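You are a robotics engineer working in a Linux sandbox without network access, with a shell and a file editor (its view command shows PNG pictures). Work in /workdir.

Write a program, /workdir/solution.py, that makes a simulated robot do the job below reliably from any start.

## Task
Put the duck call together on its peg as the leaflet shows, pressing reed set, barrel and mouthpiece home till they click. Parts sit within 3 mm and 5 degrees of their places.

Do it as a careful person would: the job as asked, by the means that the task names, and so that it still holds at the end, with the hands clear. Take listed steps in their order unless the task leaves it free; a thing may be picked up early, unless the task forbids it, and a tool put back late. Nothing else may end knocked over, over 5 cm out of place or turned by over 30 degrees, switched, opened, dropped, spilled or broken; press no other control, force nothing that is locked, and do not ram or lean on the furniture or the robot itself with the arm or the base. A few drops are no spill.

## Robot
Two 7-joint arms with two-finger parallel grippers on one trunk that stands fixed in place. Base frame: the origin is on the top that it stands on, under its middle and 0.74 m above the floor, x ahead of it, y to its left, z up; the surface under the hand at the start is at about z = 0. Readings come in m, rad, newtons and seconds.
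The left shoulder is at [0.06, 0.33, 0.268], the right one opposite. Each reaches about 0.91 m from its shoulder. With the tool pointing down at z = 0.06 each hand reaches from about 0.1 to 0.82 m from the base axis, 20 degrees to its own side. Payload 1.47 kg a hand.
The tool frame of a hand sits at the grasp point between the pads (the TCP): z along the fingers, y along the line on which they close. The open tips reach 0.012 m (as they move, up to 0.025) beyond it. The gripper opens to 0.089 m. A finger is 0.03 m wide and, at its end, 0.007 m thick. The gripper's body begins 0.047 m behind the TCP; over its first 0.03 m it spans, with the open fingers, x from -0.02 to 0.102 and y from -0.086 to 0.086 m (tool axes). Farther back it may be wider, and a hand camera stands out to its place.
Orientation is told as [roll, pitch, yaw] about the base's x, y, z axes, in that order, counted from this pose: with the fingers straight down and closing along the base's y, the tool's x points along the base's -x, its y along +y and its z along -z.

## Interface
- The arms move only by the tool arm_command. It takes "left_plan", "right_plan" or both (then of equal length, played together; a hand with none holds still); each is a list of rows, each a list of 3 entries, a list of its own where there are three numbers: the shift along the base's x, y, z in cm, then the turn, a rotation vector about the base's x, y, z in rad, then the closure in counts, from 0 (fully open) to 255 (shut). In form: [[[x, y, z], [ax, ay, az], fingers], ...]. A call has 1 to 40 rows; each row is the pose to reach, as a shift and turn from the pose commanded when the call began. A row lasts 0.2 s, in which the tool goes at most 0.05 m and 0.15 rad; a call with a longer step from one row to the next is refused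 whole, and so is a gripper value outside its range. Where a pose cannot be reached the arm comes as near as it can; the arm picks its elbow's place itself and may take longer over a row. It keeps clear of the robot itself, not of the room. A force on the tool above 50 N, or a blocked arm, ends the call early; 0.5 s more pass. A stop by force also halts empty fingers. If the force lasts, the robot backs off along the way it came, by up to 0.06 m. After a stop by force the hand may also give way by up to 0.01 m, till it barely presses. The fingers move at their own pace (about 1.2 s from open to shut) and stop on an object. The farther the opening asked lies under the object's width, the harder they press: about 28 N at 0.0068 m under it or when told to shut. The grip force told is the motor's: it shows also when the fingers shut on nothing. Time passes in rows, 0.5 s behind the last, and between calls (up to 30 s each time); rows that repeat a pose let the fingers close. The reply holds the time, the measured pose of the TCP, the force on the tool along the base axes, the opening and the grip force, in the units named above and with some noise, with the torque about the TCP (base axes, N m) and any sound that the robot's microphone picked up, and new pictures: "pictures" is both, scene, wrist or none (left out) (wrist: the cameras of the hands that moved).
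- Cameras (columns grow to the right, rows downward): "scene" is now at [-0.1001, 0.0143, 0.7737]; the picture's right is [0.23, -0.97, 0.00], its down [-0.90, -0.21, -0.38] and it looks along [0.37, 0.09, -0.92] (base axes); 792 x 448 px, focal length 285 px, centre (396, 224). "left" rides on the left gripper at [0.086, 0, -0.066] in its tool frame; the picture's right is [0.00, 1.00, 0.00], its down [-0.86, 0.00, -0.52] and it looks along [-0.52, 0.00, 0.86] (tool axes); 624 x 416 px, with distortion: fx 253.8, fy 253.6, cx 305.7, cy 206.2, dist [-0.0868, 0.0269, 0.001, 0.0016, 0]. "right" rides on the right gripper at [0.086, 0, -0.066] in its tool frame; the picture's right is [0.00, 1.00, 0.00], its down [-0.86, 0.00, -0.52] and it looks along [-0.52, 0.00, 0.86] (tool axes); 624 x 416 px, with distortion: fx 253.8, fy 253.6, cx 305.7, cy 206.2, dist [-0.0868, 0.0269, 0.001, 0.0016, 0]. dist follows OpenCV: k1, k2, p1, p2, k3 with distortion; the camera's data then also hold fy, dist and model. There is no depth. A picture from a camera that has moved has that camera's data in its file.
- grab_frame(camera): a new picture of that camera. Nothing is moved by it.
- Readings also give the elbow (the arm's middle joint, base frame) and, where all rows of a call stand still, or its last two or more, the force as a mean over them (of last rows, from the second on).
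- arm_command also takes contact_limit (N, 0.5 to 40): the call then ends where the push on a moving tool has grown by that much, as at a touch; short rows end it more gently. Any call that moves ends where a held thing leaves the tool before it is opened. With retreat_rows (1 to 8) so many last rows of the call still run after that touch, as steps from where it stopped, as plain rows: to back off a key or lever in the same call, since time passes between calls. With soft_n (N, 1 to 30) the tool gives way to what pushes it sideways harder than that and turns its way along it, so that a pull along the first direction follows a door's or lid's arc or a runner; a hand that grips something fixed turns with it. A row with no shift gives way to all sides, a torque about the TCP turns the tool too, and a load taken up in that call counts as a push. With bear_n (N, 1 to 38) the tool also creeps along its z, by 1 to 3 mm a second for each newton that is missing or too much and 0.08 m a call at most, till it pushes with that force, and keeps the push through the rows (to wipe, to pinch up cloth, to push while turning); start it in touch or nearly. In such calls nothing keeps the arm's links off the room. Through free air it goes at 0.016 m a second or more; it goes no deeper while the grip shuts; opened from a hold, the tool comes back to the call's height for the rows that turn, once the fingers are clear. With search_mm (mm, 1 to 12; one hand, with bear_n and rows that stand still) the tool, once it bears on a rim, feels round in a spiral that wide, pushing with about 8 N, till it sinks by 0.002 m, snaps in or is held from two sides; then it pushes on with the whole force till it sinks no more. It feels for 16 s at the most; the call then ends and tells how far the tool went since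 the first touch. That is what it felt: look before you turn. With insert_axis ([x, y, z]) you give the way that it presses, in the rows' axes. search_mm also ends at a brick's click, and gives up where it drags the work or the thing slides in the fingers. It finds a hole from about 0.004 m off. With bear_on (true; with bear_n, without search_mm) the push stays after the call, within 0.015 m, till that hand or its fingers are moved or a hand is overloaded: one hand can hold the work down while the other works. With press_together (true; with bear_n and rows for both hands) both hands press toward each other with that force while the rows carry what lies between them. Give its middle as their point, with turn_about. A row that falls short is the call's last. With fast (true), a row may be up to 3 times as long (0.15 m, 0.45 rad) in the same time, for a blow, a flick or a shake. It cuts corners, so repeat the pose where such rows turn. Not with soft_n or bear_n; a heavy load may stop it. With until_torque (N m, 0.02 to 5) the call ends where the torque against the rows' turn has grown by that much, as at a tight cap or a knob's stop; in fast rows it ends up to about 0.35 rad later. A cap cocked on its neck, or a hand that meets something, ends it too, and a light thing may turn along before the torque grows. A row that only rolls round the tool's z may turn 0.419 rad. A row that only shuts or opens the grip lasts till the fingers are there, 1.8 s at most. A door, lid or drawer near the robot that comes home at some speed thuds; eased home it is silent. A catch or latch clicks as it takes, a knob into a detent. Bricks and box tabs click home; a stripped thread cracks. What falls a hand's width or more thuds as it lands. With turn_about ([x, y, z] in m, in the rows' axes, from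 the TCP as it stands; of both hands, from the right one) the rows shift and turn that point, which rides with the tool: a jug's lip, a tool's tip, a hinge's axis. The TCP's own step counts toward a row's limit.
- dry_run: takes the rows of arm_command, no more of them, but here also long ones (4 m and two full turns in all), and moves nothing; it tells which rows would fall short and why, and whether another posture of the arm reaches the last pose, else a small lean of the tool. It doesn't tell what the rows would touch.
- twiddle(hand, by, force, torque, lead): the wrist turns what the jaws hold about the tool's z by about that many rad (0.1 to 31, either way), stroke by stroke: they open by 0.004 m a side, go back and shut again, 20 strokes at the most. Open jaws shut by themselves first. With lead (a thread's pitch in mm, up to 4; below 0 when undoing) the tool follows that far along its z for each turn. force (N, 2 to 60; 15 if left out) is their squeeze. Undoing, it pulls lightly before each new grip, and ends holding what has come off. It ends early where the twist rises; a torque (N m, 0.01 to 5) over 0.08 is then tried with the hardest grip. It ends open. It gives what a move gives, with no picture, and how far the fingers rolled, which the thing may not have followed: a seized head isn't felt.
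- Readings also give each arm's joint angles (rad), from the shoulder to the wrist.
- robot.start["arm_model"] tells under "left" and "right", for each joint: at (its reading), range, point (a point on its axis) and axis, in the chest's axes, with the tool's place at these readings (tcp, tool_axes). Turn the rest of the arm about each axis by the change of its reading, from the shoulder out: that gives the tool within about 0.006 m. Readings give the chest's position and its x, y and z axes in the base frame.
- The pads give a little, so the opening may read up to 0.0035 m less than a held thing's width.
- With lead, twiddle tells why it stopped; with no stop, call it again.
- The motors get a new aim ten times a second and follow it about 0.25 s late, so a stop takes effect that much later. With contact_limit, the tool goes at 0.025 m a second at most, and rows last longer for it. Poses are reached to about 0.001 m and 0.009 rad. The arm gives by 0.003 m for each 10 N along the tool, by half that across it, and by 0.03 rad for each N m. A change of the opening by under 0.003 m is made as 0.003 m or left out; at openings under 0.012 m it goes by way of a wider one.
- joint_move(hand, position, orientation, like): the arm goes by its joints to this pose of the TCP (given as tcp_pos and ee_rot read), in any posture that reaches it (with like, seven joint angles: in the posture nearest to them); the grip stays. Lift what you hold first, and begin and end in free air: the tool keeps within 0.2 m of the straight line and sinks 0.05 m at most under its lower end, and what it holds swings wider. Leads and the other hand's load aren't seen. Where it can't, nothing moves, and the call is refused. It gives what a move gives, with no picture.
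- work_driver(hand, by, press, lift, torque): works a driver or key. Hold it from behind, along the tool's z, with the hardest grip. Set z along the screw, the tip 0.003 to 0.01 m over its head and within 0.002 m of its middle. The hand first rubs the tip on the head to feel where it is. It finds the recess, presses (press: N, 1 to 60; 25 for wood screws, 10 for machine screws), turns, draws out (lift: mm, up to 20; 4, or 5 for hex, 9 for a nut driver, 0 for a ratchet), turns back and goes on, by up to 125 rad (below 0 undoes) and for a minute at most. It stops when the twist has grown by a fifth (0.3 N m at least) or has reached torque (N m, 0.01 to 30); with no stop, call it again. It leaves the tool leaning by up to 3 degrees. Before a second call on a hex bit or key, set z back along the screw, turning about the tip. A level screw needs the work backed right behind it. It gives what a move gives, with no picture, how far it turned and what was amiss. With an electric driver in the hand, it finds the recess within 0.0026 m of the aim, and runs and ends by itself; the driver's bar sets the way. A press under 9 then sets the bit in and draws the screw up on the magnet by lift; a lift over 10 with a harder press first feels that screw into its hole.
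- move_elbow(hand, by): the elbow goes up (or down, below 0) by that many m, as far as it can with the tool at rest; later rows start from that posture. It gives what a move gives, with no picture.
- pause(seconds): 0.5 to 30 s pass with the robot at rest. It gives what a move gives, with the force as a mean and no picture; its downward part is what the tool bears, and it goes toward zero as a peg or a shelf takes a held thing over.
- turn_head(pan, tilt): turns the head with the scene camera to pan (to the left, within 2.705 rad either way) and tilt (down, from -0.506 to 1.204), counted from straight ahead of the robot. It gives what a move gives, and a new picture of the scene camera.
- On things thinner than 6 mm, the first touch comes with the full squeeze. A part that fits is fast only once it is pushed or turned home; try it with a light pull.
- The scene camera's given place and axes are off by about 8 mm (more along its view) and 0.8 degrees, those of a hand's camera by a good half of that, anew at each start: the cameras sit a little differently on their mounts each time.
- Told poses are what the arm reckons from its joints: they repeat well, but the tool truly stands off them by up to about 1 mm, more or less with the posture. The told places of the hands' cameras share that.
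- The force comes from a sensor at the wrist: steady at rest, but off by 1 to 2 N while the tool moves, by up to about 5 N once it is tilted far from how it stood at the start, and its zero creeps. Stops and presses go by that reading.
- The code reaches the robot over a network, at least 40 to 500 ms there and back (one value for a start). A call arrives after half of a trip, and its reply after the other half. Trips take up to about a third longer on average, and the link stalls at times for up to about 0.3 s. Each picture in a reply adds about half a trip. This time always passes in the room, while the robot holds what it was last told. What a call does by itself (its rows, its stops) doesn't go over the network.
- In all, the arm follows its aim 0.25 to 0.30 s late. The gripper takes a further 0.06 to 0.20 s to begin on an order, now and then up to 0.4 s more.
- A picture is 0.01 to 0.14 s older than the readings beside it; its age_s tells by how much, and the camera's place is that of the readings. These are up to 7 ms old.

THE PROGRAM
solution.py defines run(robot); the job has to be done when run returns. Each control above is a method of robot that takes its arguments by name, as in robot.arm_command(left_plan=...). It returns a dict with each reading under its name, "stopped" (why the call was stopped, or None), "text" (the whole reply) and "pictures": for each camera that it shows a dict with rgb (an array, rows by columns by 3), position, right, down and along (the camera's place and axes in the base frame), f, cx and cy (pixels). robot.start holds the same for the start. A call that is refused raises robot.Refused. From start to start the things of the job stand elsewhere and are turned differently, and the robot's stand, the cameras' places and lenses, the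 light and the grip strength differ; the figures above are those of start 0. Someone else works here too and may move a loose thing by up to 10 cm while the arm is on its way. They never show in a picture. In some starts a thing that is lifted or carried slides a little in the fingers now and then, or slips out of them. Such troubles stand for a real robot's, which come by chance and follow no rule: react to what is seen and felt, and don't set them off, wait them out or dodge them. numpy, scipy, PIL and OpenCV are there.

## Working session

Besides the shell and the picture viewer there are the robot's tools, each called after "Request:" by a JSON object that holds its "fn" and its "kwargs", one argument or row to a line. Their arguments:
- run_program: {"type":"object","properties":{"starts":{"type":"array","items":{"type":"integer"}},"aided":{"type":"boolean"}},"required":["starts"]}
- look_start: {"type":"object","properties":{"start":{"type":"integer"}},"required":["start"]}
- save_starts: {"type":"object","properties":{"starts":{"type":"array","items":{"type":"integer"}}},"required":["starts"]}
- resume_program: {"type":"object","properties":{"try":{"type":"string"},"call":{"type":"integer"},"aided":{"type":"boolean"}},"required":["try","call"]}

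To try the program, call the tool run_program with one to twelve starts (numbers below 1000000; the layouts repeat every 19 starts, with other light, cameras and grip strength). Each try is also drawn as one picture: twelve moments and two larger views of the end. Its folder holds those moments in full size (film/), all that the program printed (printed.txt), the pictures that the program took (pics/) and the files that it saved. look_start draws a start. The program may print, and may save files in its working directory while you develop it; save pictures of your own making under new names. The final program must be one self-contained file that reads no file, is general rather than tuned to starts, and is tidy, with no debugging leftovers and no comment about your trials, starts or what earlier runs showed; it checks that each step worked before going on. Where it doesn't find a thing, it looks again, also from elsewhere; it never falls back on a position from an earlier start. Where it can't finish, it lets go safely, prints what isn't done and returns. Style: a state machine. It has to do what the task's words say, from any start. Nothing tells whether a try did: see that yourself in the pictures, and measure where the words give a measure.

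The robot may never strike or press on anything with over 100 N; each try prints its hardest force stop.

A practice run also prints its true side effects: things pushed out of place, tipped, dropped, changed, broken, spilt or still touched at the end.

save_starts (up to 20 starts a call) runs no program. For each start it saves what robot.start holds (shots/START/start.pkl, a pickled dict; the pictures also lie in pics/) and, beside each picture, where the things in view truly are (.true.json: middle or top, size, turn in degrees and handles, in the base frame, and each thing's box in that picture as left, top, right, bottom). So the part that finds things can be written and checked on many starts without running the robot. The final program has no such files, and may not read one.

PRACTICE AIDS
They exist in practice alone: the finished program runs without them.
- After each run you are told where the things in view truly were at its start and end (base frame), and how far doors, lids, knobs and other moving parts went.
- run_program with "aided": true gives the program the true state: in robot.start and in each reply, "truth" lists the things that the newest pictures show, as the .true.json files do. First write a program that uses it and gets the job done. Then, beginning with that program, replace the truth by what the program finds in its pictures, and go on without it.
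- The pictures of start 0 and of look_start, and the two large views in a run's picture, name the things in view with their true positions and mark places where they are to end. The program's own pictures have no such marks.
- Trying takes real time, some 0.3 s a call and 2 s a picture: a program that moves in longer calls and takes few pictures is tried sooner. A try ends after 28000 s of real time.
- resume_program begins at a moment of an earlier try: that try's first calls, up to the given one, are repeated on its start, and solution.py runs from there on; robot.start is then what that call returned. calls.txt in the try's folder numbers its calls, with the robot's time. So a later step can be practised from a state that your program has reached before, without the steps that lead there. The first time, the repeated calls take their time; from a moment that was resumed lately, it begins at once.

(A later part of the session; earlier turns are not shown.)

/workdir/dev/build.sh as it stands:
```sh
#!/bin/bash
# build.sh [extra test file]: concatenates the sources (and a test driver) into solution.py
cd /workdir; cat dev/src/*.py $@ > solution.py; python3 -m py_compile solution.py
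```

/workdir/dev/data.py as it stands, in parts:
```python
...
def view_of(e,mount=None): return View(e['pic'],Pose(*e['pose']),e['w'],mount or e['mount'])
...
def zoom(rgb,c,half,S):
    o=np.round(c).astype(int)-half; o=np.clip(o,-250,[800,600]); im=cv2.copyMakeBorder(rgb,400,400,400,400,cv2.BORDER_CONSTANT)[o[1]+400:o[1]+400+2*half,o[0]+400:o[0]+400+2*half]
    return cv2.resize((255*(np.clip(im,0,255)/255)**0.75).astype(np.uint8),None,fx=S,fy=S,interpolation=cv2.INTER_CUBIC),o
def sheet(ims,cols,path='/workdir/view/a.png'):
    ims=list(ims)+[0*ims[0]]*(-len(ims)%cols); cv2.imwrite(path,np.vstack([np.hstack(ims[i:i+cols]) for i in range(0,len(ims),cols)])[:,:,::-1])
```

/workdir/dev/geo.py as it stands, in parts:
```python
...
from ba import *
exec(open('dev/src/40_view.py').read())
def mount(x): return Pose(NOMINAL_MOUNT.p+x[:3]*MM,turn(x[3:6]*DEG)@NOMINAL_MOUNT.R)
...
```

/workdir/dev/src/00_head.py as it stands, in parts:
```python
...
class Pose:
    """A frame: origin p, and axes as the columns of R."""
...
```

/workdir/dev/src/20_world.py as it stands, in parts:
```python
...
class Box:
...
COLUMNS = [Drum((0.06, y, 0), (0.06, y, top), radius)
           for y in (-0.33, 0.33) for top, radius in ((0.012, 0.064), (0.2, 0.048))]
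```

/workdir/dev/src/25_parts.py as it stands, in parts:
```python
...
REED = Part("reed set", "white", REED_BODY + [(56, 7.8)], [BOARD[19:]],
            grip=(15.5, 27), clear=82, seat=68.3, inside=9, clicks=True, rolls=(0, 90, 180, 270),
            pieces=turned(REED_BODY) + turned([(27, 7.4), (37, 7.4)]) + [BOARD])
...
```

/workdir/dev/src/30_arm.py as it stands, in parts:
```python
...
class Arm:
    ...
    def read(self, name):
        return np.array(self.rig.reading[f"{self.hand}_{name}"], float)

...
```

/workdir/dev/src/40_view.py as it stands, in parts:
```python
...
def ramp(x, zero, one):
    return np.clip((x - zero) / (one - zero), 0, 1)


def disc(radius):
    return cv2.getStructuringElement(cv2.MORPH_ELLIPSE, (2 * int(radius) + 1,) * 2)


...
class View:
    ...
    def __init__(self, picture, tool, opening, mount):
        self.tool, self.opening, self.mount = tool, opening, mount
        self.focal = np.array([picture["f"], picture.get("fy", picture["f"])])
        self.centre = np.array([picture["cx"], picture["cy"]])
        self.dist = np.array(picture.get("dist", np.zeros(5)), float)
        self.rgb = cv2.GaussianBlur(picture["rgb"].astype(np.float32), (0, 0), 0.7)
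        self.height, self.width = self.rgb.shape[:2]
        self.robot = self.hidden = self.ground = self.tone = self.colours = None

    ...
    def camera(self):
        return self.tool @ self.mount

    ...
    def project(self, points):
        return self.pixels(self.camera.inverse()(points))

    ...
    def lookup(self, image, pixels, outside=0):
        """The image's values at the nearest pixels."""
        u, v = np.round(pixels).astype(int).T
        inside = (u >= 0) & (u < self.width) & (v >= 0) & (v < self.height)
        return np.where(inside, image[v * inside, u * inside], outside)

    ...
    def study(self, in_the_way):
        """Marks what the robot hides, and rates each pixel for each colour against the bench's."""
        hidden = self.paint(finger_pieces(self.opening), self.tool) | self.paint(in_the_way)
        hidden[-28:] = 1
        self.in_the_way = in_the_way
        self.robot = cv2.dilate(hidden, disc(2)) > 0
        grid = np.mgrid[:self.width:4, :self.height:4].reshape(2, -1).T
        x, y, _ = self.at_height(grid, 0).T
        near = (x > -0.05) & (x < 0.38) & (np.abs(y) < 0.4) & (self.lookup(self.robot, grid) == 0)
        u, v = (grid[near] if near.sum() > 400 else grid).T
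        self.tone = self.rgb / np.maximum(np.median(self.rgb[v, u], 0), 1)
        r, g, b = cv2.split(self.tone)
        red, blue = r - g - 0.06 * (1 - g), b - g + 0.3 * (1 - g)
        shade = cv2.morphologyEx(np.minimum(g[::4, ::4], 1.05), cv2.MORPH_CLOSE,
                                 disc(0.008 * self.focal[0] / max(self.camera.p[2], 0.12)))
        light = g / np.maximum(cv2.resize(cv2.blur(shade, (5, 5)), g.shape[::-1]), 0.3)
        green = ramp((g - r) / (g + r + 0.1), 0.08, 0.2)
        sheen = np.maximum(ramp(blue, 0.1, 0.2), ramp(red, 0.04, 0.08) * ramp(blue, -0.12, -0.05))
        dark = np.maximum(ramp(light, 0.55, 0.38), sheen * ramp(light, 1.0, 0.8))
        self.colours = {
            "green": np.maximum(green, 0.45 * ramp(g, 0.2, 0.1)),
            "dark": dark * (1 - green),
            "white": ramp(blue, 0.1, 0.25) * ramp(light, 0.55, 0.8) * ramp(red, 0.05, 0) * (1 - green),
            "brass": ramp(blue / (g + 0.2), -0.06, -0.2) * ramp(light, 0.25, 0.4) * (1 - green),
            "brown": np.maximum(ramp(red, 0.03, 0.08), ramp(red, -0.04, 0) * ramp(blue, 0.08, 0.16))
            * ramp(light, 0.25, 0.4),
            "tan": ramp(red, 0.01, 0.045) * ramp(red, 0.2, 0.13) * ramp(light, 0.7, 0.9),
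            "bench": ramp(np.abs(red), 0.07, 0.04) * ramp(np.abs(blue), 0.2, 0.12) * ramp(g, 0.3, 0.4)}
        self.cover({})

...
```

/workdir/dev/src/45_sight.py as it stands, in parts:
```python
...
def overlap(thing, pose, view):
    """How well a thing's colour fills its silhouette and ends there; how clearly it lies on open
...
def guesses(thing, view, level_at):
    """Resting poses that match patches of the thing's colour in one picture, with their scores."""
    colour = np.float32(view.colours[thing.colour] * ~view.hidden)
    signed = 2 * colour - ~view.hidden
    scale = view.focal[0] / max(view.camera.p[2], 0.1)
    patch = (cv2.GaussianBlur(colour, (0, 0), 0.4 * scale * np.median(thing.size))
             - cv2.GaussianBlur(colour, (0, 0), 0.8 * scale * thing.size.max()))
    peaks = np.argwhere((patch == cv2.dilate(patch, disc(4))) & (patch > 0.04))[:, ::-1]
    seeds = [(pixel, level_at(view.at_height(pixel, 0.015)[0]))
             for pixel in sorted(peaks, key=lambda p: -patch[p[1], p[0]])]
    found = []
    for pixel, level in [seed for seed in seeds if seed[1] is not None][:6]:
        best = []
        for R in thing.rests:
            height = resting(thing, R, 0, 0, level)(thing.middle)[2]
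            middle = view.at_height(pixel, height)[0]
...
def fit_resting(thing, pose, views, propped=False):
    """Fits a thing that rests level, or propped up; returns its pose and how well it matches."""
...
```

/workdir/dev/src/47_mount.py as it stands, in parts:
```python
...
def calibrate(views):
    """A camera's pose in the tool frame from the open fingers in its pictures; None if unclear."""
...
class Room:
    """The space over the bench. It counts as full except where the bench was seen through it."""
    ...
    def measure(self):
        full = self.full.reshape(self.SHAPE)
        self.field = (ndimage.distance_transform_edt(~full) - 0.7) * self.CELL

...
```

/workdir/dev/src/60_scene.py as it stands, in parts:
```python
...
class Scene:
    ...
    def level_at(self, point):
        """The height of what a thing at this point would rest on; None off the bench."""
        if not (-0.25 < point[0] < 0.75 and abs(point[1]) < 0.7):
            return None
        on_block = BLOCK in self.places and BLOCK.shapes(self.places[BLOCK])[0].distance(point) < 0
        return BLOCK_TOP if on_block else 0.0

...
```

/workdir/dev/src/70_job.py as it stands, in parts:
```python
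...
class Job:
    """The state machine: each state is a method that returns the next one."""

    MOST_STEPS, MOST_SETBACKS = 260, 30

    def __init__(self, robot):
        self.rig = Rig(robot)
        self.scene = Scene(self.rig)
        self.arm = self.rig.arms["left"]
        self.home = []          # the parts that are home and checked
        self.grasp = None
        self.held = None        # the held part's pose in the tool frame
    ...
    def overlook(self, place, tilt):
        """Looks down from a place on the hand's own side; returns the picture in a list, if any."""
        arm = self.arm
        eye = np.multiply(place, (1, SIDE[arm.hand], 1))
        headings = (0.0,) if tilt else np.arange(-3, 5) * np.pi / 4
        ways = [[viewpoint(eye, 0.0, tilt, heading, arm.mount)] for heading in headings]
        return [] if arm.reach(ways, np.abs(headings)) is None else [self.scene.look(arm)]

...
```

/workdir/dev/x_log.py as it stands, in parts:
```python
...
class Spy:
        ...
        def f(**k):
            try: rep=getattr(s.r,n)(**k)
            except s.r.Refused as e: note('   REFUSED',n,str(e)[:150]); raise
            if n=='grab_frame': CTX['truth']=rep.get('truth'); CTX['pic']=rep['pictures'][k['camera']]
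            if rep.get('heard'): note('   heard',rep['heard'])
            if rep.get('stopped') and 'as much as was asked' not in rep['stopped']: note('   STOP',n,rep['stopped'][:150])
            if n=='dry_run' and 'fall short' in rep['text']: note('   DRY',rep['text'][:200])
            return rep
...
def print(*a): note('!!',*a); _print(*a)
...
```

Request:
{"fn": "run_program", "kwargs": {
  "starts": [1],
  "aided": true
}}

```text
start 1: the program ran to its end; ended at 240 s after 136 calls; force stops 0; side effects: none; picture: runs/020_start1/film.png
truly, at the start (base frame, m): call insert middle [0.367, -0.016, 0.032], turned -129.0 degrees; brass band middle [0.306, -0.171, 0.006], turned 126.0 degrees; reed set middle [0.228, 0.2, 0.008], turned 70.0 degrees; call barrel middle [0.339, 0.207, 0.016], turned -98.0 degrees; mouthpiece middle [0.175, 0.098, 0.014], turned -151.0 degrees; leaflet middle [0.53, -0.167, 0.133], turned -92.0 degrees; pump cover middle [0.27, 0.56, 0.139], turned -90.0 degrees; leaflet middle [0.539, 0.56, 0.133], turned -90.0 degrees; new impeller middle [0.23, 0.39, 0.012], turned -90.0 degrees
truly, at the end (base frame, m): call insert middle [0.367, -0.016, 0.032], turned -129.0 degrees; brass band middle [0.306, -0.171, 0.006], turned 126.0 degrees; reed set middle [0.228, 0.2, 0.008], turned 70.0 degrees; call barrel middle [0.339, 0.207, 0.016], turned -98.0 degrees; mouthpiece middle [0.175, 0.098, 0.014], turned -151.0 degrees; pump cover middle [0.27, 0.56, 0.139], turned -90.0 degrees; leaflet middle [0.19, -0.811, 0.133], turned 0.0 degrees; scrap tray middle [0.32, 0.76, 0.011], turned -90.0 degrees; leaflet middle [0.539, 0.56, 0.133], turned -90.0 degrees
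sight_peg: a viewpoint could not be reached
approach: no way to take the insert was found
approach: no way to take the insert was found
approach: no way to take the insert was found
approach: no way to take the insert was found
approach: no way to take the insert was found
approach: no way to take the insert was found
approach: no way to take the insert was found
approach: no way to take the insert was found
approach: no way to take the insert was found
approach: no way to take the insert was found
approach: no way to take the insert was found
approach: no way to take the insert was found
approach: no way to take the insert was found
approach: no way to take the insert was found
approach: no way to take the insert was found
approach: no way to take the insert was found
approach: no way to take the insert was found
approach: no way to take the insert was found
approach: no way to take the insert was found
approach: no way to take the insert was found
approach: no way to take the insert was found
approach: no way to take the insert was found
approach: no way to take the insert was found
approach: no way to take the insert was found
approach: no way to take the insert was found
approach: no way to take the insert was found
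approach: no way to take the insert was found
approach: no way to take the insert was found
approach: no way to take the insert was found
Not done: the insert is not home; the reed set is not home; the barrel is not home; the band is not home; the mouthpiece is not home; the reed set is not turned as on the leaflet
```

```bash
cd /workdir && head -50 runs/020_start1/full.txt; ls runs/020_start1; cat dev/data.py
```

```text
[0s cpu1] survey insert left
   pic 0
   pic 1
   pic 2
   pic 3
   update peg  [249.2 -38.7   9. ] z1.0  | sock [309.3  91.2  10. ] z1.0 
   update inse [366.1 -14.6  31.5] z1.0 d[-0.9  1.4 -0.5] 0deg | reed [-102.6  -38.4    7.8] z0.0 d[-330.6 -238.4   -0.2] 65deg | barr [337.6 208.1  16.2] z0.0 d[-1.4  1.1  0.2] 0deg | band [ 304.8 -169.8    6. ] z1.0 d[-1.2  1.2 -0. ] 0deg | mout [174.  99.  14.] z1.0 d[-1.  1. -0.] 0deg
[49s cpu12] sight_peg insert right
!! sight_peg: a viewpoint could not be reached
[49s cpu12] recover insert right
[62s cpu12] seek insert right
[62s cpu12] approach insert right
!! approach: no way to take the insert was found
[62s cpu12] recover insert right
[65s cpu12] seek insert right
   pic 4
   update inse [367.  -15.   31.5] z1.0 d[-0.   1.  -0.5] 0deg | reed [ -19.5 -325.4    7.8] z-0.0 d[-247.5 -525.4   -0.2] 33deg | barr [338.1 208.4  16.2] z0.0 d[-0.9  1.4  0.2] 0deg | band [ 305.2 -170.2    6. ] z1.0 d[-0.8  0.8 -0. ] 0deg | mout [174.4  98.2  14. ] z1.0 d[-0.6  0.2 -0. ] 0deg
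[67s cpu13] approach insert right
!! approach: no way to take the insert was found
[67s cpu13] recover insert right
[72s cpu13] seek insert right
   pic 5
   update inse [367.  -15.1  31.5] z1.0 d[ 0.   0.9 -0.5] 0deg | reed [ -19.3 -325.7    7.8] z-0.0 d[-247.3 -525.7   -0.2] 31deg | barr [338.  208.4  16.2] z0.0 d[-1.   1.4  0.2] 0deg | band [ 305.3 -170.2    6. ] z1.0 d[-0.7  0.8 -0. ] 0deg | mout [174.5  98.3  14. ] z1.0 d[-0.5  0.3 -0. ] 0deg
[74s cpu14] approach insert right
!! approach: no way to take the insert was found
[74s cpu14] recover insert right
[78s cpu14] seek insert right
   pic 6
   update inse [366.9 -15.2  31.5] z1.0 d[-0.1  0.8 -0.5] 0deg | reed [ -19.3 -325.4    7.8] z-0.0 d[-247.3 -525.4   -0.2] 33deg | barr [338.1 208.5  16.2] z0.0 d[-0.9  1.5  0.2] 0deg | band [ 305.3 -170.2    6. ] z1.0 d[-0.7  0.8 -0. ] 0deg | mout [174.3  98.1  14. ] z1.0 d[-0.7  0.1 -0. ] 0deg
[80s cpu15] approach insert right
!! approach: no way to take the insert was found
[80s cpu15] recover insert right
[84s cpu15] seek insert right
   pic 7
   update inse [367.2 -14.8  31.5] z1.0 d[ 0.2  1.2 -0.5] 0deg | reed [ -19.5 -325.5    7.8] z-0.0 d[-247.5 -525.5   -0.2] 33deg | barr [338.2 208.5  16.2] z0.0 d[-0.8  1.5  0.2] 0deg | band [ 305.2 -170.2    6. ] z1.0 d[-0.8  0.8 -0. ] 0deg | mout [174.4  98.1  14. ] z1.0 d[-0.6  0.1 -0. ] 0deg
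[87s cpu16] approach insert right
!! approach: no way to take the insert was found
[87s cpu16] recover insert right
[90s cpu16] seek insert right
   pic 8
   update inse [367.  -15.   31.5] z1.0 d[ 0.   1.  -0.5] 0deg | reed [ -19.5 -325.8    7.8] z-0.0 d[-247.5 -525.8   -0.2] 30deg | barr [338.  208.4  16.2] z0.0 d[-1.   1.4  0.2] 0deg | band [ 305.2 -170.3    6. ] z1.0 d[-0.8  0.7 -0. ] 0deg | mout [174.5  98.1  14. ] z1.0 d[-0.5  0.1 -0. ] 0deg
[93s cpu16] approach insert right
!! approach: no way to take the insert was found
[93s cpu16] recover insert right
[97s cpu16] seek insert right
   pic 9
   update inse [366.9 -15.1  31.5] z1.0 d[-0.1  0.9 -0.5] 0deg | reed [ -19.3 -325.8    7.8] z-0.0 d[-247.3 -525.8   -0.2] 31deg | barr [338.1 208.5  16.2] z0.0 d[-0.9  1.5  0.2] 0deg | band [ 305.2 -170.2    6. ] z1.0 d[-0.8  0.8 -0. ] 0deg | mout [174.4  98.2  14. ] z1.0 d[-0.6  0.2 -0. ] 0deg
[99s cpu17] approach insert right
!! approach: no way to take the insert was found
[99s cpu17] recover insert right
calls.txt
film
film.png
full.txt
log.pkl
pics
printed.txt
solution.py
import sys,glob,pickle,os; sys.path.insert(0,'/workdir/dev')
for f in sorted(glob.glob('/workdir/dev/src/*.py')): exec(compile(open(f).read(),f,'exec'))
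np.set_printoptions(precision=3,suppress=True,linewidth=200)
TN={'insert':'call insert','reed set':'reed set','barrel':'call barrel','band':'brass band','mouthpiece':'mouthpiece'}
def ba_mount(x): return Pose(NOMINAL_MOUNT.p+x[:3]*MM,turn(x[3:6]*DEG)@NOMINAL_MOUNT.R)
def true_pose(part,T):
    t=[t for t in T if t['name']==TN[part.name]]
    if not t: return None
    t=t[0]; a=(t['yaw']-90)*DEG; k=t['tilt']*DEG
    ax=np.array([np.cos(a)*np.sin(k),np.sin(a)*np.sin(k),np.cos(k)])
    if part is REED: ax[:2]*=-1
    R=swing(Z,ax)
    if part is REED and abs(ax[2])<0.5: R=np.c_[unit(Z-ax*ax[2]),np.cross(ax,unit(Z-ax*ax[2])),ax]
    return Pose(np.array(t['centre'])-ax*part.length/2,R)
def load006(s):
    L=pickle.load(open(f'/workdir/runs/006_start{s}/log.pkl','rb')); R=pickle.load(open(f'/workdir/runs/006_start{s}/ba.pkl','rb'))
    for e in L: e['mount']=ba_mount(R[e['hand'],'tcp'])
    return L
def view_of(e,mount=None): return View(e['pic'],Pose(*e['pose']),e['w'],mount or e['mount'])
def dots(im,uv,S,o=(0,0),c=(255,0,255)):
    for q in uv: cv2.circle(im,tuple(np.round((q-o+.5)*S-.5).astype(int).tolist()),1,c,-1)
def zoom(rgb,c,half,S):
    o=np.round(c).astype(int)-half; o=np.clip(o,-250,[800,600]); im=cv2.copyMakeBorder(rgb,400,400,400,400,cv2.BORDER_CONSTANT)[o[1]+400:o[1]+400+2*half,o[0]+400:o[0]+400+2*half]
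    return cv2.resize((255*(np.clip(im,0,255)/255)**0.75).astype(np.uint8),None,fx=S,fy=S,interpolation=cv2.INTER_CUBIC),o
def sheet(ims,cols,path='/workdir/view/a.png'):
    ims=list(ims)+[0*ims[0]]*(-len(ims)%cols); cv2.imwrite(path,np.vstack([np.hstack(ims[i:i+cols]) for i in range(0,len(ims),cols)])[:,:,::-1])
```

```bash
cd /workdir && cat >> dev/data.py <<'EOF'
def loadrun(name):
    d=glob.glob(f'/workdir/runs/{name}*')[0]; D=pickle.load(open(d+'/log.pkl','rb'))
    for e in D['log']:
        e['pic']['rgb']=cv2.imdecode(e['pic']['png'],1); e['mount']=Pose(*e['mount'])
        e['held']=e['held'] and Pose(*e['held'])
    return D
def studied(e,mount=None):
    v=view_of(e,mount); v.study(e['way']); return v
EOF
cat > dev/t20.py <<'EOF'
from data import *
D=loadrun('020_start1'); L=D['log']
for e in L[:5]: print(e['hand'],e['tag'],(Pose(*e['pose'])@e['mount']).p)
full=np.unpackbits(D['full'])[:np.prod(Room.SHAPE)].reshape(Room.SHAPE)
h=(full*(np.arange(42)+1)).max(2)
im=cv2.applyColorMap(np.uint8(h*9),cv2.COLORMAP_JET)[::-1,::-1,::-1]; im=cv2.resize(im,(624,416),interpolation=cv2.INTER_NEAREST)
sheet([e['pic']['rgb'] for e in L[:5]]+[im],2)
EOF
cd dev && python3 t20.py; head -30 ../runs/020_start1/calls.txt | cut -c1-200
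```

```text
left survey [0.25  0.481 0.45 ]
left survey [0.25 0.1  0.43]
right survey [ 0.251 -0.48   0.45 ]
right survey [ 0.251 -0.1    0.43 ]
right seek [ 0.251 -0.1    0.43 ]
1 2.0 s joint_move
2 4.0 s joint_move
3 5.6 s joint_move
4 9.6 s joint_move
5 13.6 s joint_move
6 14.9 s pause
7 15.2 s grab_frame
8 19.3 s joint_move
9 23.4 s joint_move
10 24.7 s pause
11 24.9 s grab_frame
12 27.2 s joint_move
13 30.0 s joint_move
14 33.9 s joint_move
15 37.8 s joint_move
16 39.1 s pause
17 39.3 s grab_frame
18 43.8 s joint_move
19 47.6 s joint_move
20 48.9 s pause
21 49.1 s grab_frame
22 62.0 s pause
23 64.8 s pause
24 66.1 s joint_move
25 67.3 s pause
26 67.6 s grab_frame
27 71.8 s pause
28 72.9 s joint_move
29 74.2 s pause
30 74.4 s grab_frame
```

View /workdir/view/a.png

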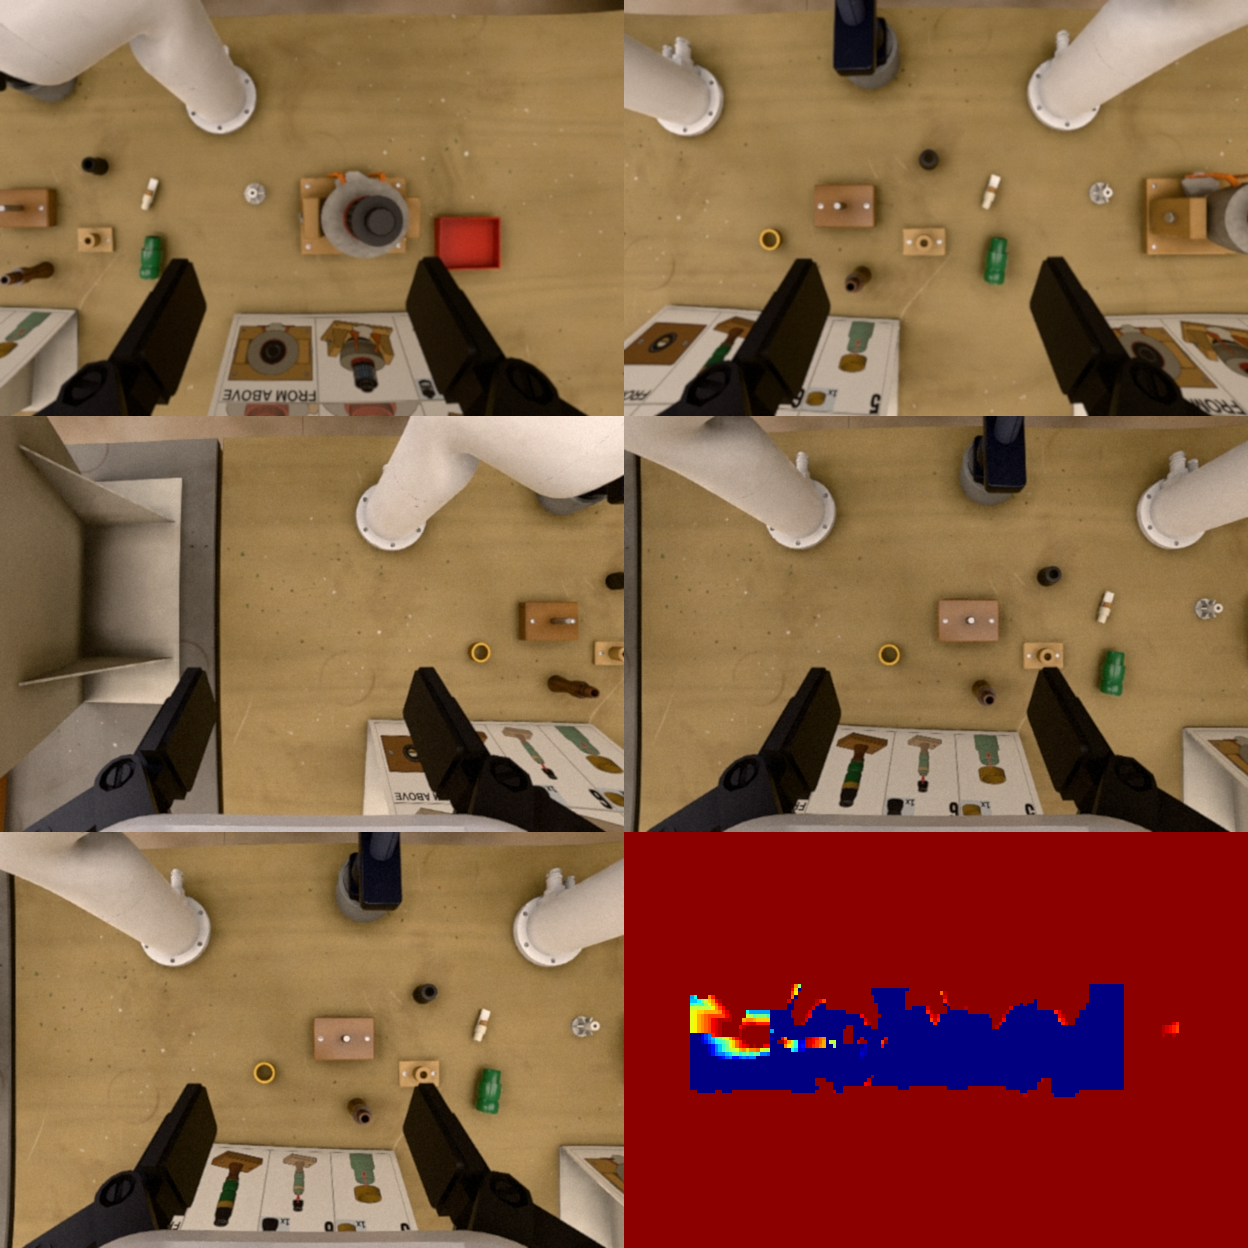

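```bash
cd /workdir && cat dev/t13.py; cat > dev/t20.py <<'EOF'
from data import *
D=loadrun('020_start1'); L=D['log']
ims=[]
for e in L[:4]:
    v=studied(e,L[4]['mount'] if e['hand']=='right' else None)
    c=v.project(np.array([0.228,0.2,0.008]))
    r,g,b=cv2.split(v.tone); red, blue = r - g - 0.06 * (1 - g), b - g + 0.3 * (1 - g)
    for im in (v.rgb,np.dstack([v.colours['white']*255]*3),np.dstack([(red+0.2)*640]*3),np.dstack([(blue+0.1)*255]*3)):
        ims.append(zoom(im,c,30,4)[0])
    if v.lookup(np.ones_like(r),c[None])[0]:
        u,w=np.round(c).astype(int); k=g[w-15:w+15,u-15:u+15]>1.3
        print(np.median(red[w-15:w+15,u-15:u+15][k]),np.median(blue[w-15:w+15,u-15:u+15][k]),np.median(g[w-15:w+15,u-15:u+15][k]))
sheet(ims,4)
EOF
cd dev && python3 t20.py
```

```text
from data import *
import time
ROBOT=[s.corners() for s in MAST[:3]+[Drum((-0.01,0,0.11),(-0.04,0,0.27),0.022)]+COLUMNS]
def level(p): return 0.0 if -0.1<p[0]<0.45 and abs(p[1])<0.4 else None
def err(part,P,T):
    d=(P(part.middle)-T(part.middle))*1e3; a=angle_between(P.axis,T.axis)/DEG
    if part is BAND: a=min(a,180-a)
    return f'{d[0]:+.1f},{d[1]:+.1f} {a:3.0f}'
for s in eval(sys.argv[1]):
    L=load006(s); V=[view_of(e) for e in L if e['tag']=='survey']; [v.study(ROBOT) for v in V]; out=[]; t0=time.time(); K={}
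    for th in (BLOCK,SOCKET):
        [v.cover(K.items()) for v in V]
        P,sc=find(th,V,level); K[th]=P; out.append(f'{th.name[:3]} {sc:.2f} {P.p[0]*1e3:.1f},{P.p[1]*1e3:.1f} {np.arctan2(P.R[1,0],P.R[0,0])/DEG:.1f}')
    [v.cover(K.items()) for v in V]
    for part in PARTS:
        T=true_pose(part,L[0]['truth']); P,sc=find(part,V,level)
        out.append(f'{part.name[:3]} {sc:.2f} '+(err(part,P,T) if P else '-'))
    print(s,' | '.join(out),f'{time.time()-t0:.0f}s',flush=True); out=[]
    for part in PARTS:
        T=true_pose(part,L[0]['truth'])
        for e in [e for e in L if e['tag']==TN[part.name]]:
            v=view_of(e); v.study(ROBOT); v.cover(K.items()); P,sc=find(part,[v],lambda p:0.0 if np.linalg.norm(p-T(part.middle))<0.06 else None)
            out.append(f'{part.name[:3]} {sc:.2f} '+(err(part,P,T) if P else '-'))
    print('    ',' | '.join(out),flush=True)
-0.14216593 0.39855248 1.5816108
-0.13788314 0.4105274 1.5836877
-0.14462234 0.3998313 1.6265702
```

View /workdir/view/a.png

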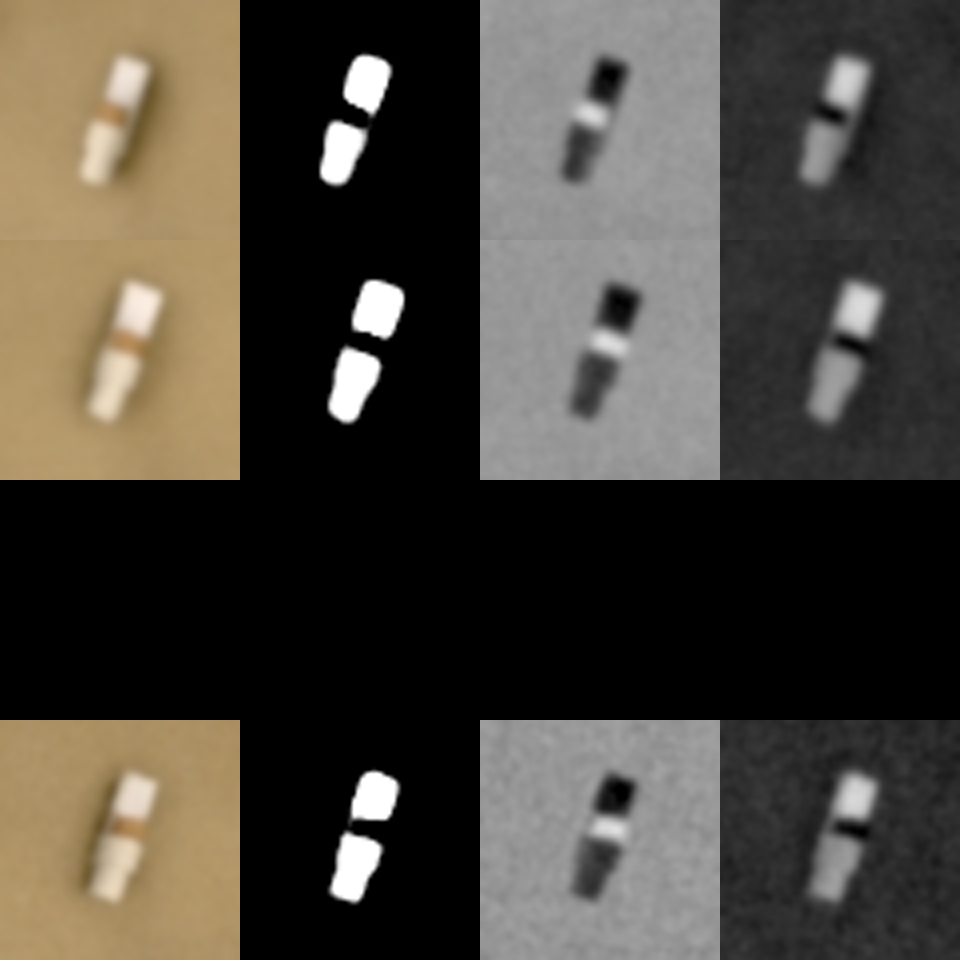

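```bash
cd /workdir && cat > dev/t20.py <<'EOF'
from data import *
D=loadrun('020_start1'); L=D['log']
M={'right':L[4]['mount']}; M['left']=calibrate([view_of(e) for e in L[:2]])
V=[studied(e,M[e['hand']]) for e in L[:4]]
lv=lambda p:0.0 if -0.25<p[0]<0.75 and abs(p[1])<0.7 else None
ims=[]
for v in V:
    g=sorted(guesses(REED,v,lv),key=lambda g:-g[0])
    print([(round(s,2),(P(REED.middle)*1e3).round().tolist()[:2]) for s,P in g[:40:4]])
    for s,P in g[:1]: print('  ',fit_resting(REED,P,V)[1],[np.round(overlap(REED,P,w),2) for w in V])
    im=v.rgb.copy(); im[v.robot]*=0.5; im[(v.colours['white']>0.5)&~v.robot]=(255,0,255); ims.append(np.uint8(im))
sheet(ims,2)
EOF
cd dev && python3 t20.py
```

```text
[(np.float64(0.77), [543.0, 331.0]), (np.float64(0.73), [226.0, 202.0]), (np.float64(0.72), [226.0, 202.0]), (np.float64(0.71), [226.0, 202.0]), (np.float64(0.71), [226.0, 202.0]), (np.float64(0.71), [228.0, 202.0]), (np.float64(0.64), [449.0, 384.0]), (np.float64(0.53), [237.0, 393.0]), (np.float64(0.53), [232.0, 400.0]), (np.float64(0.52), [541.0, 334.0])]
   0.6031011402855875 [array([0.77, 1.  , 1.  ]), array([0., 0., 0.]), array([0., 0., 0.]), array([0., 0., 0.])]
[(np.float64(0.85), [-21.0, 328.0]), (np.float64(0.83), [-27.0, 327.0]), (np.float64(0.79), [-23.0, 328.0]), (np.float64(0.75), [-23.0, 328.0]), (np.float64(0.74), [-25.0, -348.0]), (np.float64(0.69), [-71.0, 630.0]), (np.float64(0.57), [228.0, 383.0]), (np.float64(0.56), [228.0, 388.0]), (np.float64(0.39), [452.0, 456.0]), (np.float64(0.24), [455.0, 459.0])]
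   0.39520265546871197 [array([0., 0., 0.]), array([0.87, 1.  , 0.59]), array([0., 0., 0.]), array([0.45, 1.  , 0.72])]
[(np.float64(0.59), [434.0, -342.0]), (np.float64(0.26), [483.0, 89.0]), (np.float64(0.25), [483.0, 89.0]), (np.float64(0.21), [441.0, -346.0]), (np.float64(0.2), [441.0, -346.0]), (np.float64(0.19), [462.0, -127.0]), (np.float64(0.15), [456.0, -360.0]), (np.float64(0.12), [508.0, 100.0]), (np.float64(0.0), [536.0, -662.0]), (np.float64(0.0), [544.0, -662.0])]
   0.42747784338322575 [array([0., 0., 0.]), array([0.62, 0.43, 1.  ]), array([0.69, 0.86, 1.  ]), array([0., 0., 0.])]
[(np.float64(0.84), [-21.0, 341.0]), (np.float64(0.82), [-107.0, -39.0]), (np.float64(0.8), [-107.0, -39.0]), (np.float64(0.78), [-23.0, 346.0]), (np.float64(0.63), [234.0, 391.0]), (np.float64(0.59), [228.0, 394.0]), (np.float64(0.46), [-113.0, -39.0]), (np.float64(0.27), [-109.0, -373.0]), (np.float64(0.08), [-115.0, 105.0]), (np.float64(0.0), [493.0, -655.0])]
   0.3983717116282279 [array([0.08, 1.  , 0.29]), array([0.46, 0.86, 0.35]), array([0., 0., 0.]), array([0.84, 1.  , 0.72])]
```

View /workdir/view/a.png

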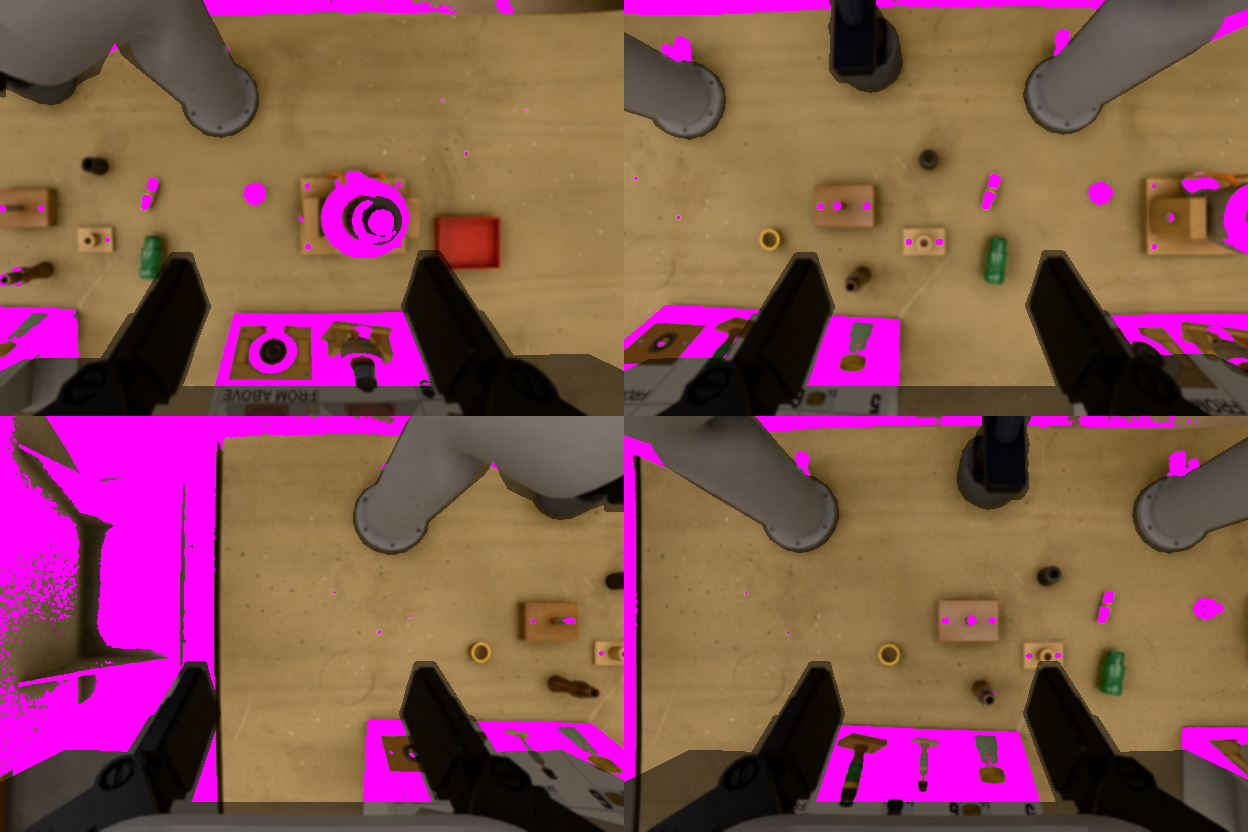

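```bash
cd /workdir && python3 - <<'EOF'
import re
def sub(f,a,b):
    p='dev/src/'+f; s=open(p).read(); assert s.count(a)==1,(f,a,s.count(a)); open(p,'w').write(s.replace(a,b))
sub('20_world.py','''((0.012, 0.064), (0.2, 0.048))]

''','''((0.012, 0.064), (0.2, 0.048))]
COLUMNS += [Box(Pose((0, y, 0)), (-0.045, -0.028, 0), (0.02, 0.028, 0.06)) for y in (-0.33, 0.33)]
''')
sub('40_view.py','''        self.colours = {
''','''        white = ramp(blue, 0.1, 0.25) * ramp(light, 0.55, 0.8) * ramp(red, 0.05, 0) * (1 - green)
        cork = ramp(red, -0.02, 0.04) * cv2.morphologyEx(white, cv2.MORPH_CLOSE, disc(0.007 * scale))
        self.colours = {
''')
sub('40_view.py','''            "white": ramp(blue, 0.1, 0.25) * ramp(light, 0.55, 0.8) * ramp(red, 0.05, 0) * (1 - green),
''','''            "white": np.maximum(white, cork),
''')
sub('40_view.py','''        shade = cv2.morphologyEx(np.minimum(g[::4, ::4], 1.05), cv2.MORPH_CLOSE,
                                 disc(0.008 * self.focal[0] / max(self.camera.p[2], 0.12)))
''','''        scale = self.focal[0] / max(self.camera.p[2], 0.12)
        shade = cv2.morphologyEx(np.minimum(g[::4, ::4], 1.05), cv2.MORPH_CLOSE, disc(0.008 * scale))
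''')
sub('40_view.py','''        self.robot = self.hidden''','''        self.in_the_way = self.robot = self.hidden''')
sub('45_sight.py','''             - cv2.GaussianBlur(colour, (0, 0), 0.8 * scale * thing.size.max()))''','''             - cv2.GaussianBlur(colour, (0, 0), 0.8 * scale * thing.size.max()))
    patch *= 0.2 + cv2.GaussianBlur(view.ground * ~view.hidden, (0, 0), 0.6 * scale * thing.size.max())''')
sub('47_mount.py','''        full = self.full.reshape(self.SHAPE)
''','''        full = np.logical_and.accumulate(self.full.reshape(self.SHAPE), axis=2)     # nothing floats
        self.full = full.ravel()
''')
sub('60_scene.py','-0.25 < point[0]','-0.09 < point[0]')
sub('70_job.py','headings = (0.0,) if tilt','headings = (np.pi,) if tilt')
EOF
cat > dev/ed.py <<'EOF'
def sub(f,a,b):
    p='/workdir/dev/src/'+f if f[0].isdigit() else '/workdir/dev/'+f; s=open(p).read(); assert s.count(a)==1,(f,a,s.count(a)); open(p,'w').write(s.replace(a,b))
EOF
cd dev && python3 t20.py; cat mock.py | head -60
```

```text
[(np.float64(0.79), [226.0, 202.0]), (np.float64(0.79), [226.0, 202.0]), (np.float64(0.78), [226.0, 202.0]), (np.float64(0.78), [228.0, 202.0]), (np.float64(0.75), [450.0, 381.0]), (np.float64(0.65), [449.0, 384.0]), (np.float64(0.53), [229.0, 400.0]), (np.float64(0.52), [220.0, 393.0]), (np.float64(0.08), [466.0, 13.0]), (np.float64(0.0), [-114.0, 437.0])]
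   0.7946638835852651 [array([0.79, 1.  , 1.  ]), array([0.86, 1.  , 1.  ]), array([0., 0., 0.]), array([0.81, 1.  , 1.  ])]
[(np.float64(0.85), [226.0, 202.0]), (np.float64(0.84), [226.0, 200.0]), (np.float64(0.81), [226.0, 202.0]), (np.float64(0.77), [-106.0, 193.0]), (np.float64(0.75), [226.0, 202.0]), (np.float64(0.74), [-106.0, 155.0]), (np.float64(0.71), [-106.0, 184.0]), (np.float64(0.59), [-106.0, 195.0]), (np.float64(0.56), [228.0, 397.0]), (np.float64(0.55), [-106.0, 155.0])]
   0.7952267607506878 [array([0.81, 1.  , 1.  ]), array([0.85, 1.  , 1.  ]), array([0., 0., 0.]), array([0.79, 1.  , 1.  ])]
[(np.float64(0.32), [436.0, -342.0]), (np.float64(0.28), [470.0, 58.0]), (np.float64(0.21), [441.0, -346.0]), (np.float64(0.19), [462.0, -129.0]), (np.float64(0.16), [443.0, -346.0]), (np.float64(0.12), [457.0, -360.0]), (np.float64(0.07), [247.0, -2.0]), (np.float64(0.03), [460.0, -45.0]), (np.float64(0.01), [462.0, -43.0]), (np.float64(0.0), [249.0, -12.0])]
   0.4249097729277473 [array([0., 0., 0.]), array([0.59, 0.19, 1.  ]), array([0.65, 0.5 , 1.  ]), array([0., 0., 0.])]
[(np.float64(0.82), [-21.0, 342.0]), (np.float64(0.8), [225.0, 201.0]), (np.float64(0.79), [-23.0, 344.0]), (np.float64(0.78), [-23.0, 346.0]), (np.float64(0.77), [225.0, 202.0]), (np.float64(0.76), [227.0, 201.0]), (np.float64(0.64), [232.0, 396.0]), (np.float64(0.61), [228.0, 394.0]), (np.float64(0.46), [-115.0, 104.0]), (np.float64(0.3), [458.0, 378.0])]
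   0.4074272897616035 [array([0.1 , 1.  , 0.28]), array([0.44, 0.84, 0.29]), array([0., 0., 0.]), array([0.82, 1.  , 0.72])]
import numpy as np, common
from scipy.spatial.transform import Rotation
class Mock:
    class Refused(Exception): pass
    def __init__(self,s,S):
        self.S=S; self.start=dict(common.start(s)); self.start['truth']=list(common.truth(s).values()); self.r=dict(self.start,stopped=None,text='')
        self.K={h:S.Kinematics(self.start,h) for h in S.HANDS}; self.calls=0
    def set(self,h,q):
        P=self.K[h].pose(q); self.r=dict(self.r); self.calls+=1
        self.r[h+'_joint angles']=list(q); self.r[h+'_tcp_pos']=list(P.p); self.r[h+'_ee_rot']=list(Rotation.from_matrix(P.R@self.S.DOWN).as_euler('xyz')); return self.r
    def joint_move(self,hand,position,orientation,like): return self.set(hand,np.array(like))
    def dry_run(self,**k): return dict(text='ok')
    def pause(self,seconds): return self.r
    def grab_frame(self,camera): return dict(pictures={camera:None},truth=self.start['truth'])
    def arm_command(self,left_plan=None,right_plan=None,**k):
        for h,plan in (('left',left_plan),('right',right_plan)):
            if plan:
                q=np.array(self.r[h+'_joint angles']); P=self.K[h].pose(q)
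                for sh,tw,c in plan: q=self.K[h].solve([self.S.Pose(P.p+np.array(sh)/100,self.S.turn(tw)@P.R)],[q])[0][0]
                self.set(h,q); self.r[h+'_grip_width']=max(0.0888*(1-c/255),0.025)
        return self.r
```

```bash
cd /workdir/dev && python3 - <<'EOF'
from ed import sub
sub('60_scene.py','-0.09 < point[0]','-0.07 < point[0]')
sub('70_job.py','MOST_STEPS, MOST_SETBACKS = 260, 30','MOST_STEPS, MOST_SETBACKS = 260, 6')
EOF
cd .. && sh dev/build.sh dev/x_log.py && echo ok
```

```text
ok
```

Request:
{"fn": "run_program", "kwargs": {
  "starts": [1],
  "aided": true
}}

```text
start 1: the program ran to its end; ended at 1078 s after 729 calls; force stops 0; side effects: none; picture: runs/021_start1/film.png
truly, at the start (base frame, m): call insert middle [0.367, -0.016, 0.032], turned -129.0 degrees; brass band middle [0.306, -0.171, 0.006], turned 126.0 degrees; reed set middle [0.228, 0.2, 0.008], turned 70.0 degrees; call barrel middle [0.339, 0.207, 0.016], turned -98.0 degrees; mouthpiece middle [0.175, 0.098, 0.014], turned -151.0 degrees; leaflet middle [0.53, -0.167, 0.133], turned -92.0 degrees; pump cover middle [0.27, 0.56, 0.139], turned -90.0 degrees; leaflet middle [0.539, 0.56, 0.133], turned -90.0 degrees; new impeller middle [0.23, 0.39, 0.012], turned -90.0 degrees
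truly, at the end (base frame, m): call insert middle [0.25, -0.04, 0.05], turned -90.0 degrees; brass band middle [0.249, -0.041, 0.12], turned 140.0 degrees; reed set middle [0.25, -0.04, 0.096], turned -87.0 degrees; call barrel middle [0.25, -0.04, 0.1], turned 103.0 degrees; mouthpiece middle [0.25, -0.04, 0.14], turned 175.0 degrees; pump cover middle [0.27, 0.56, 0.139], turned -90.0 degrees; leaflet middle [0.19, -0.811, 0.133], turned 0.0 degrees; scrap tray middle [0.32, 0.76, 0.011], turned -90.0 degrees; leaflet middle [0.539, 0.56, 0.133], turned -90.0 degrees
carry: a move was stopped: stopped (right hand): the held thing left the tool; the commanded pose is now the measured one
The duck call is together.
```

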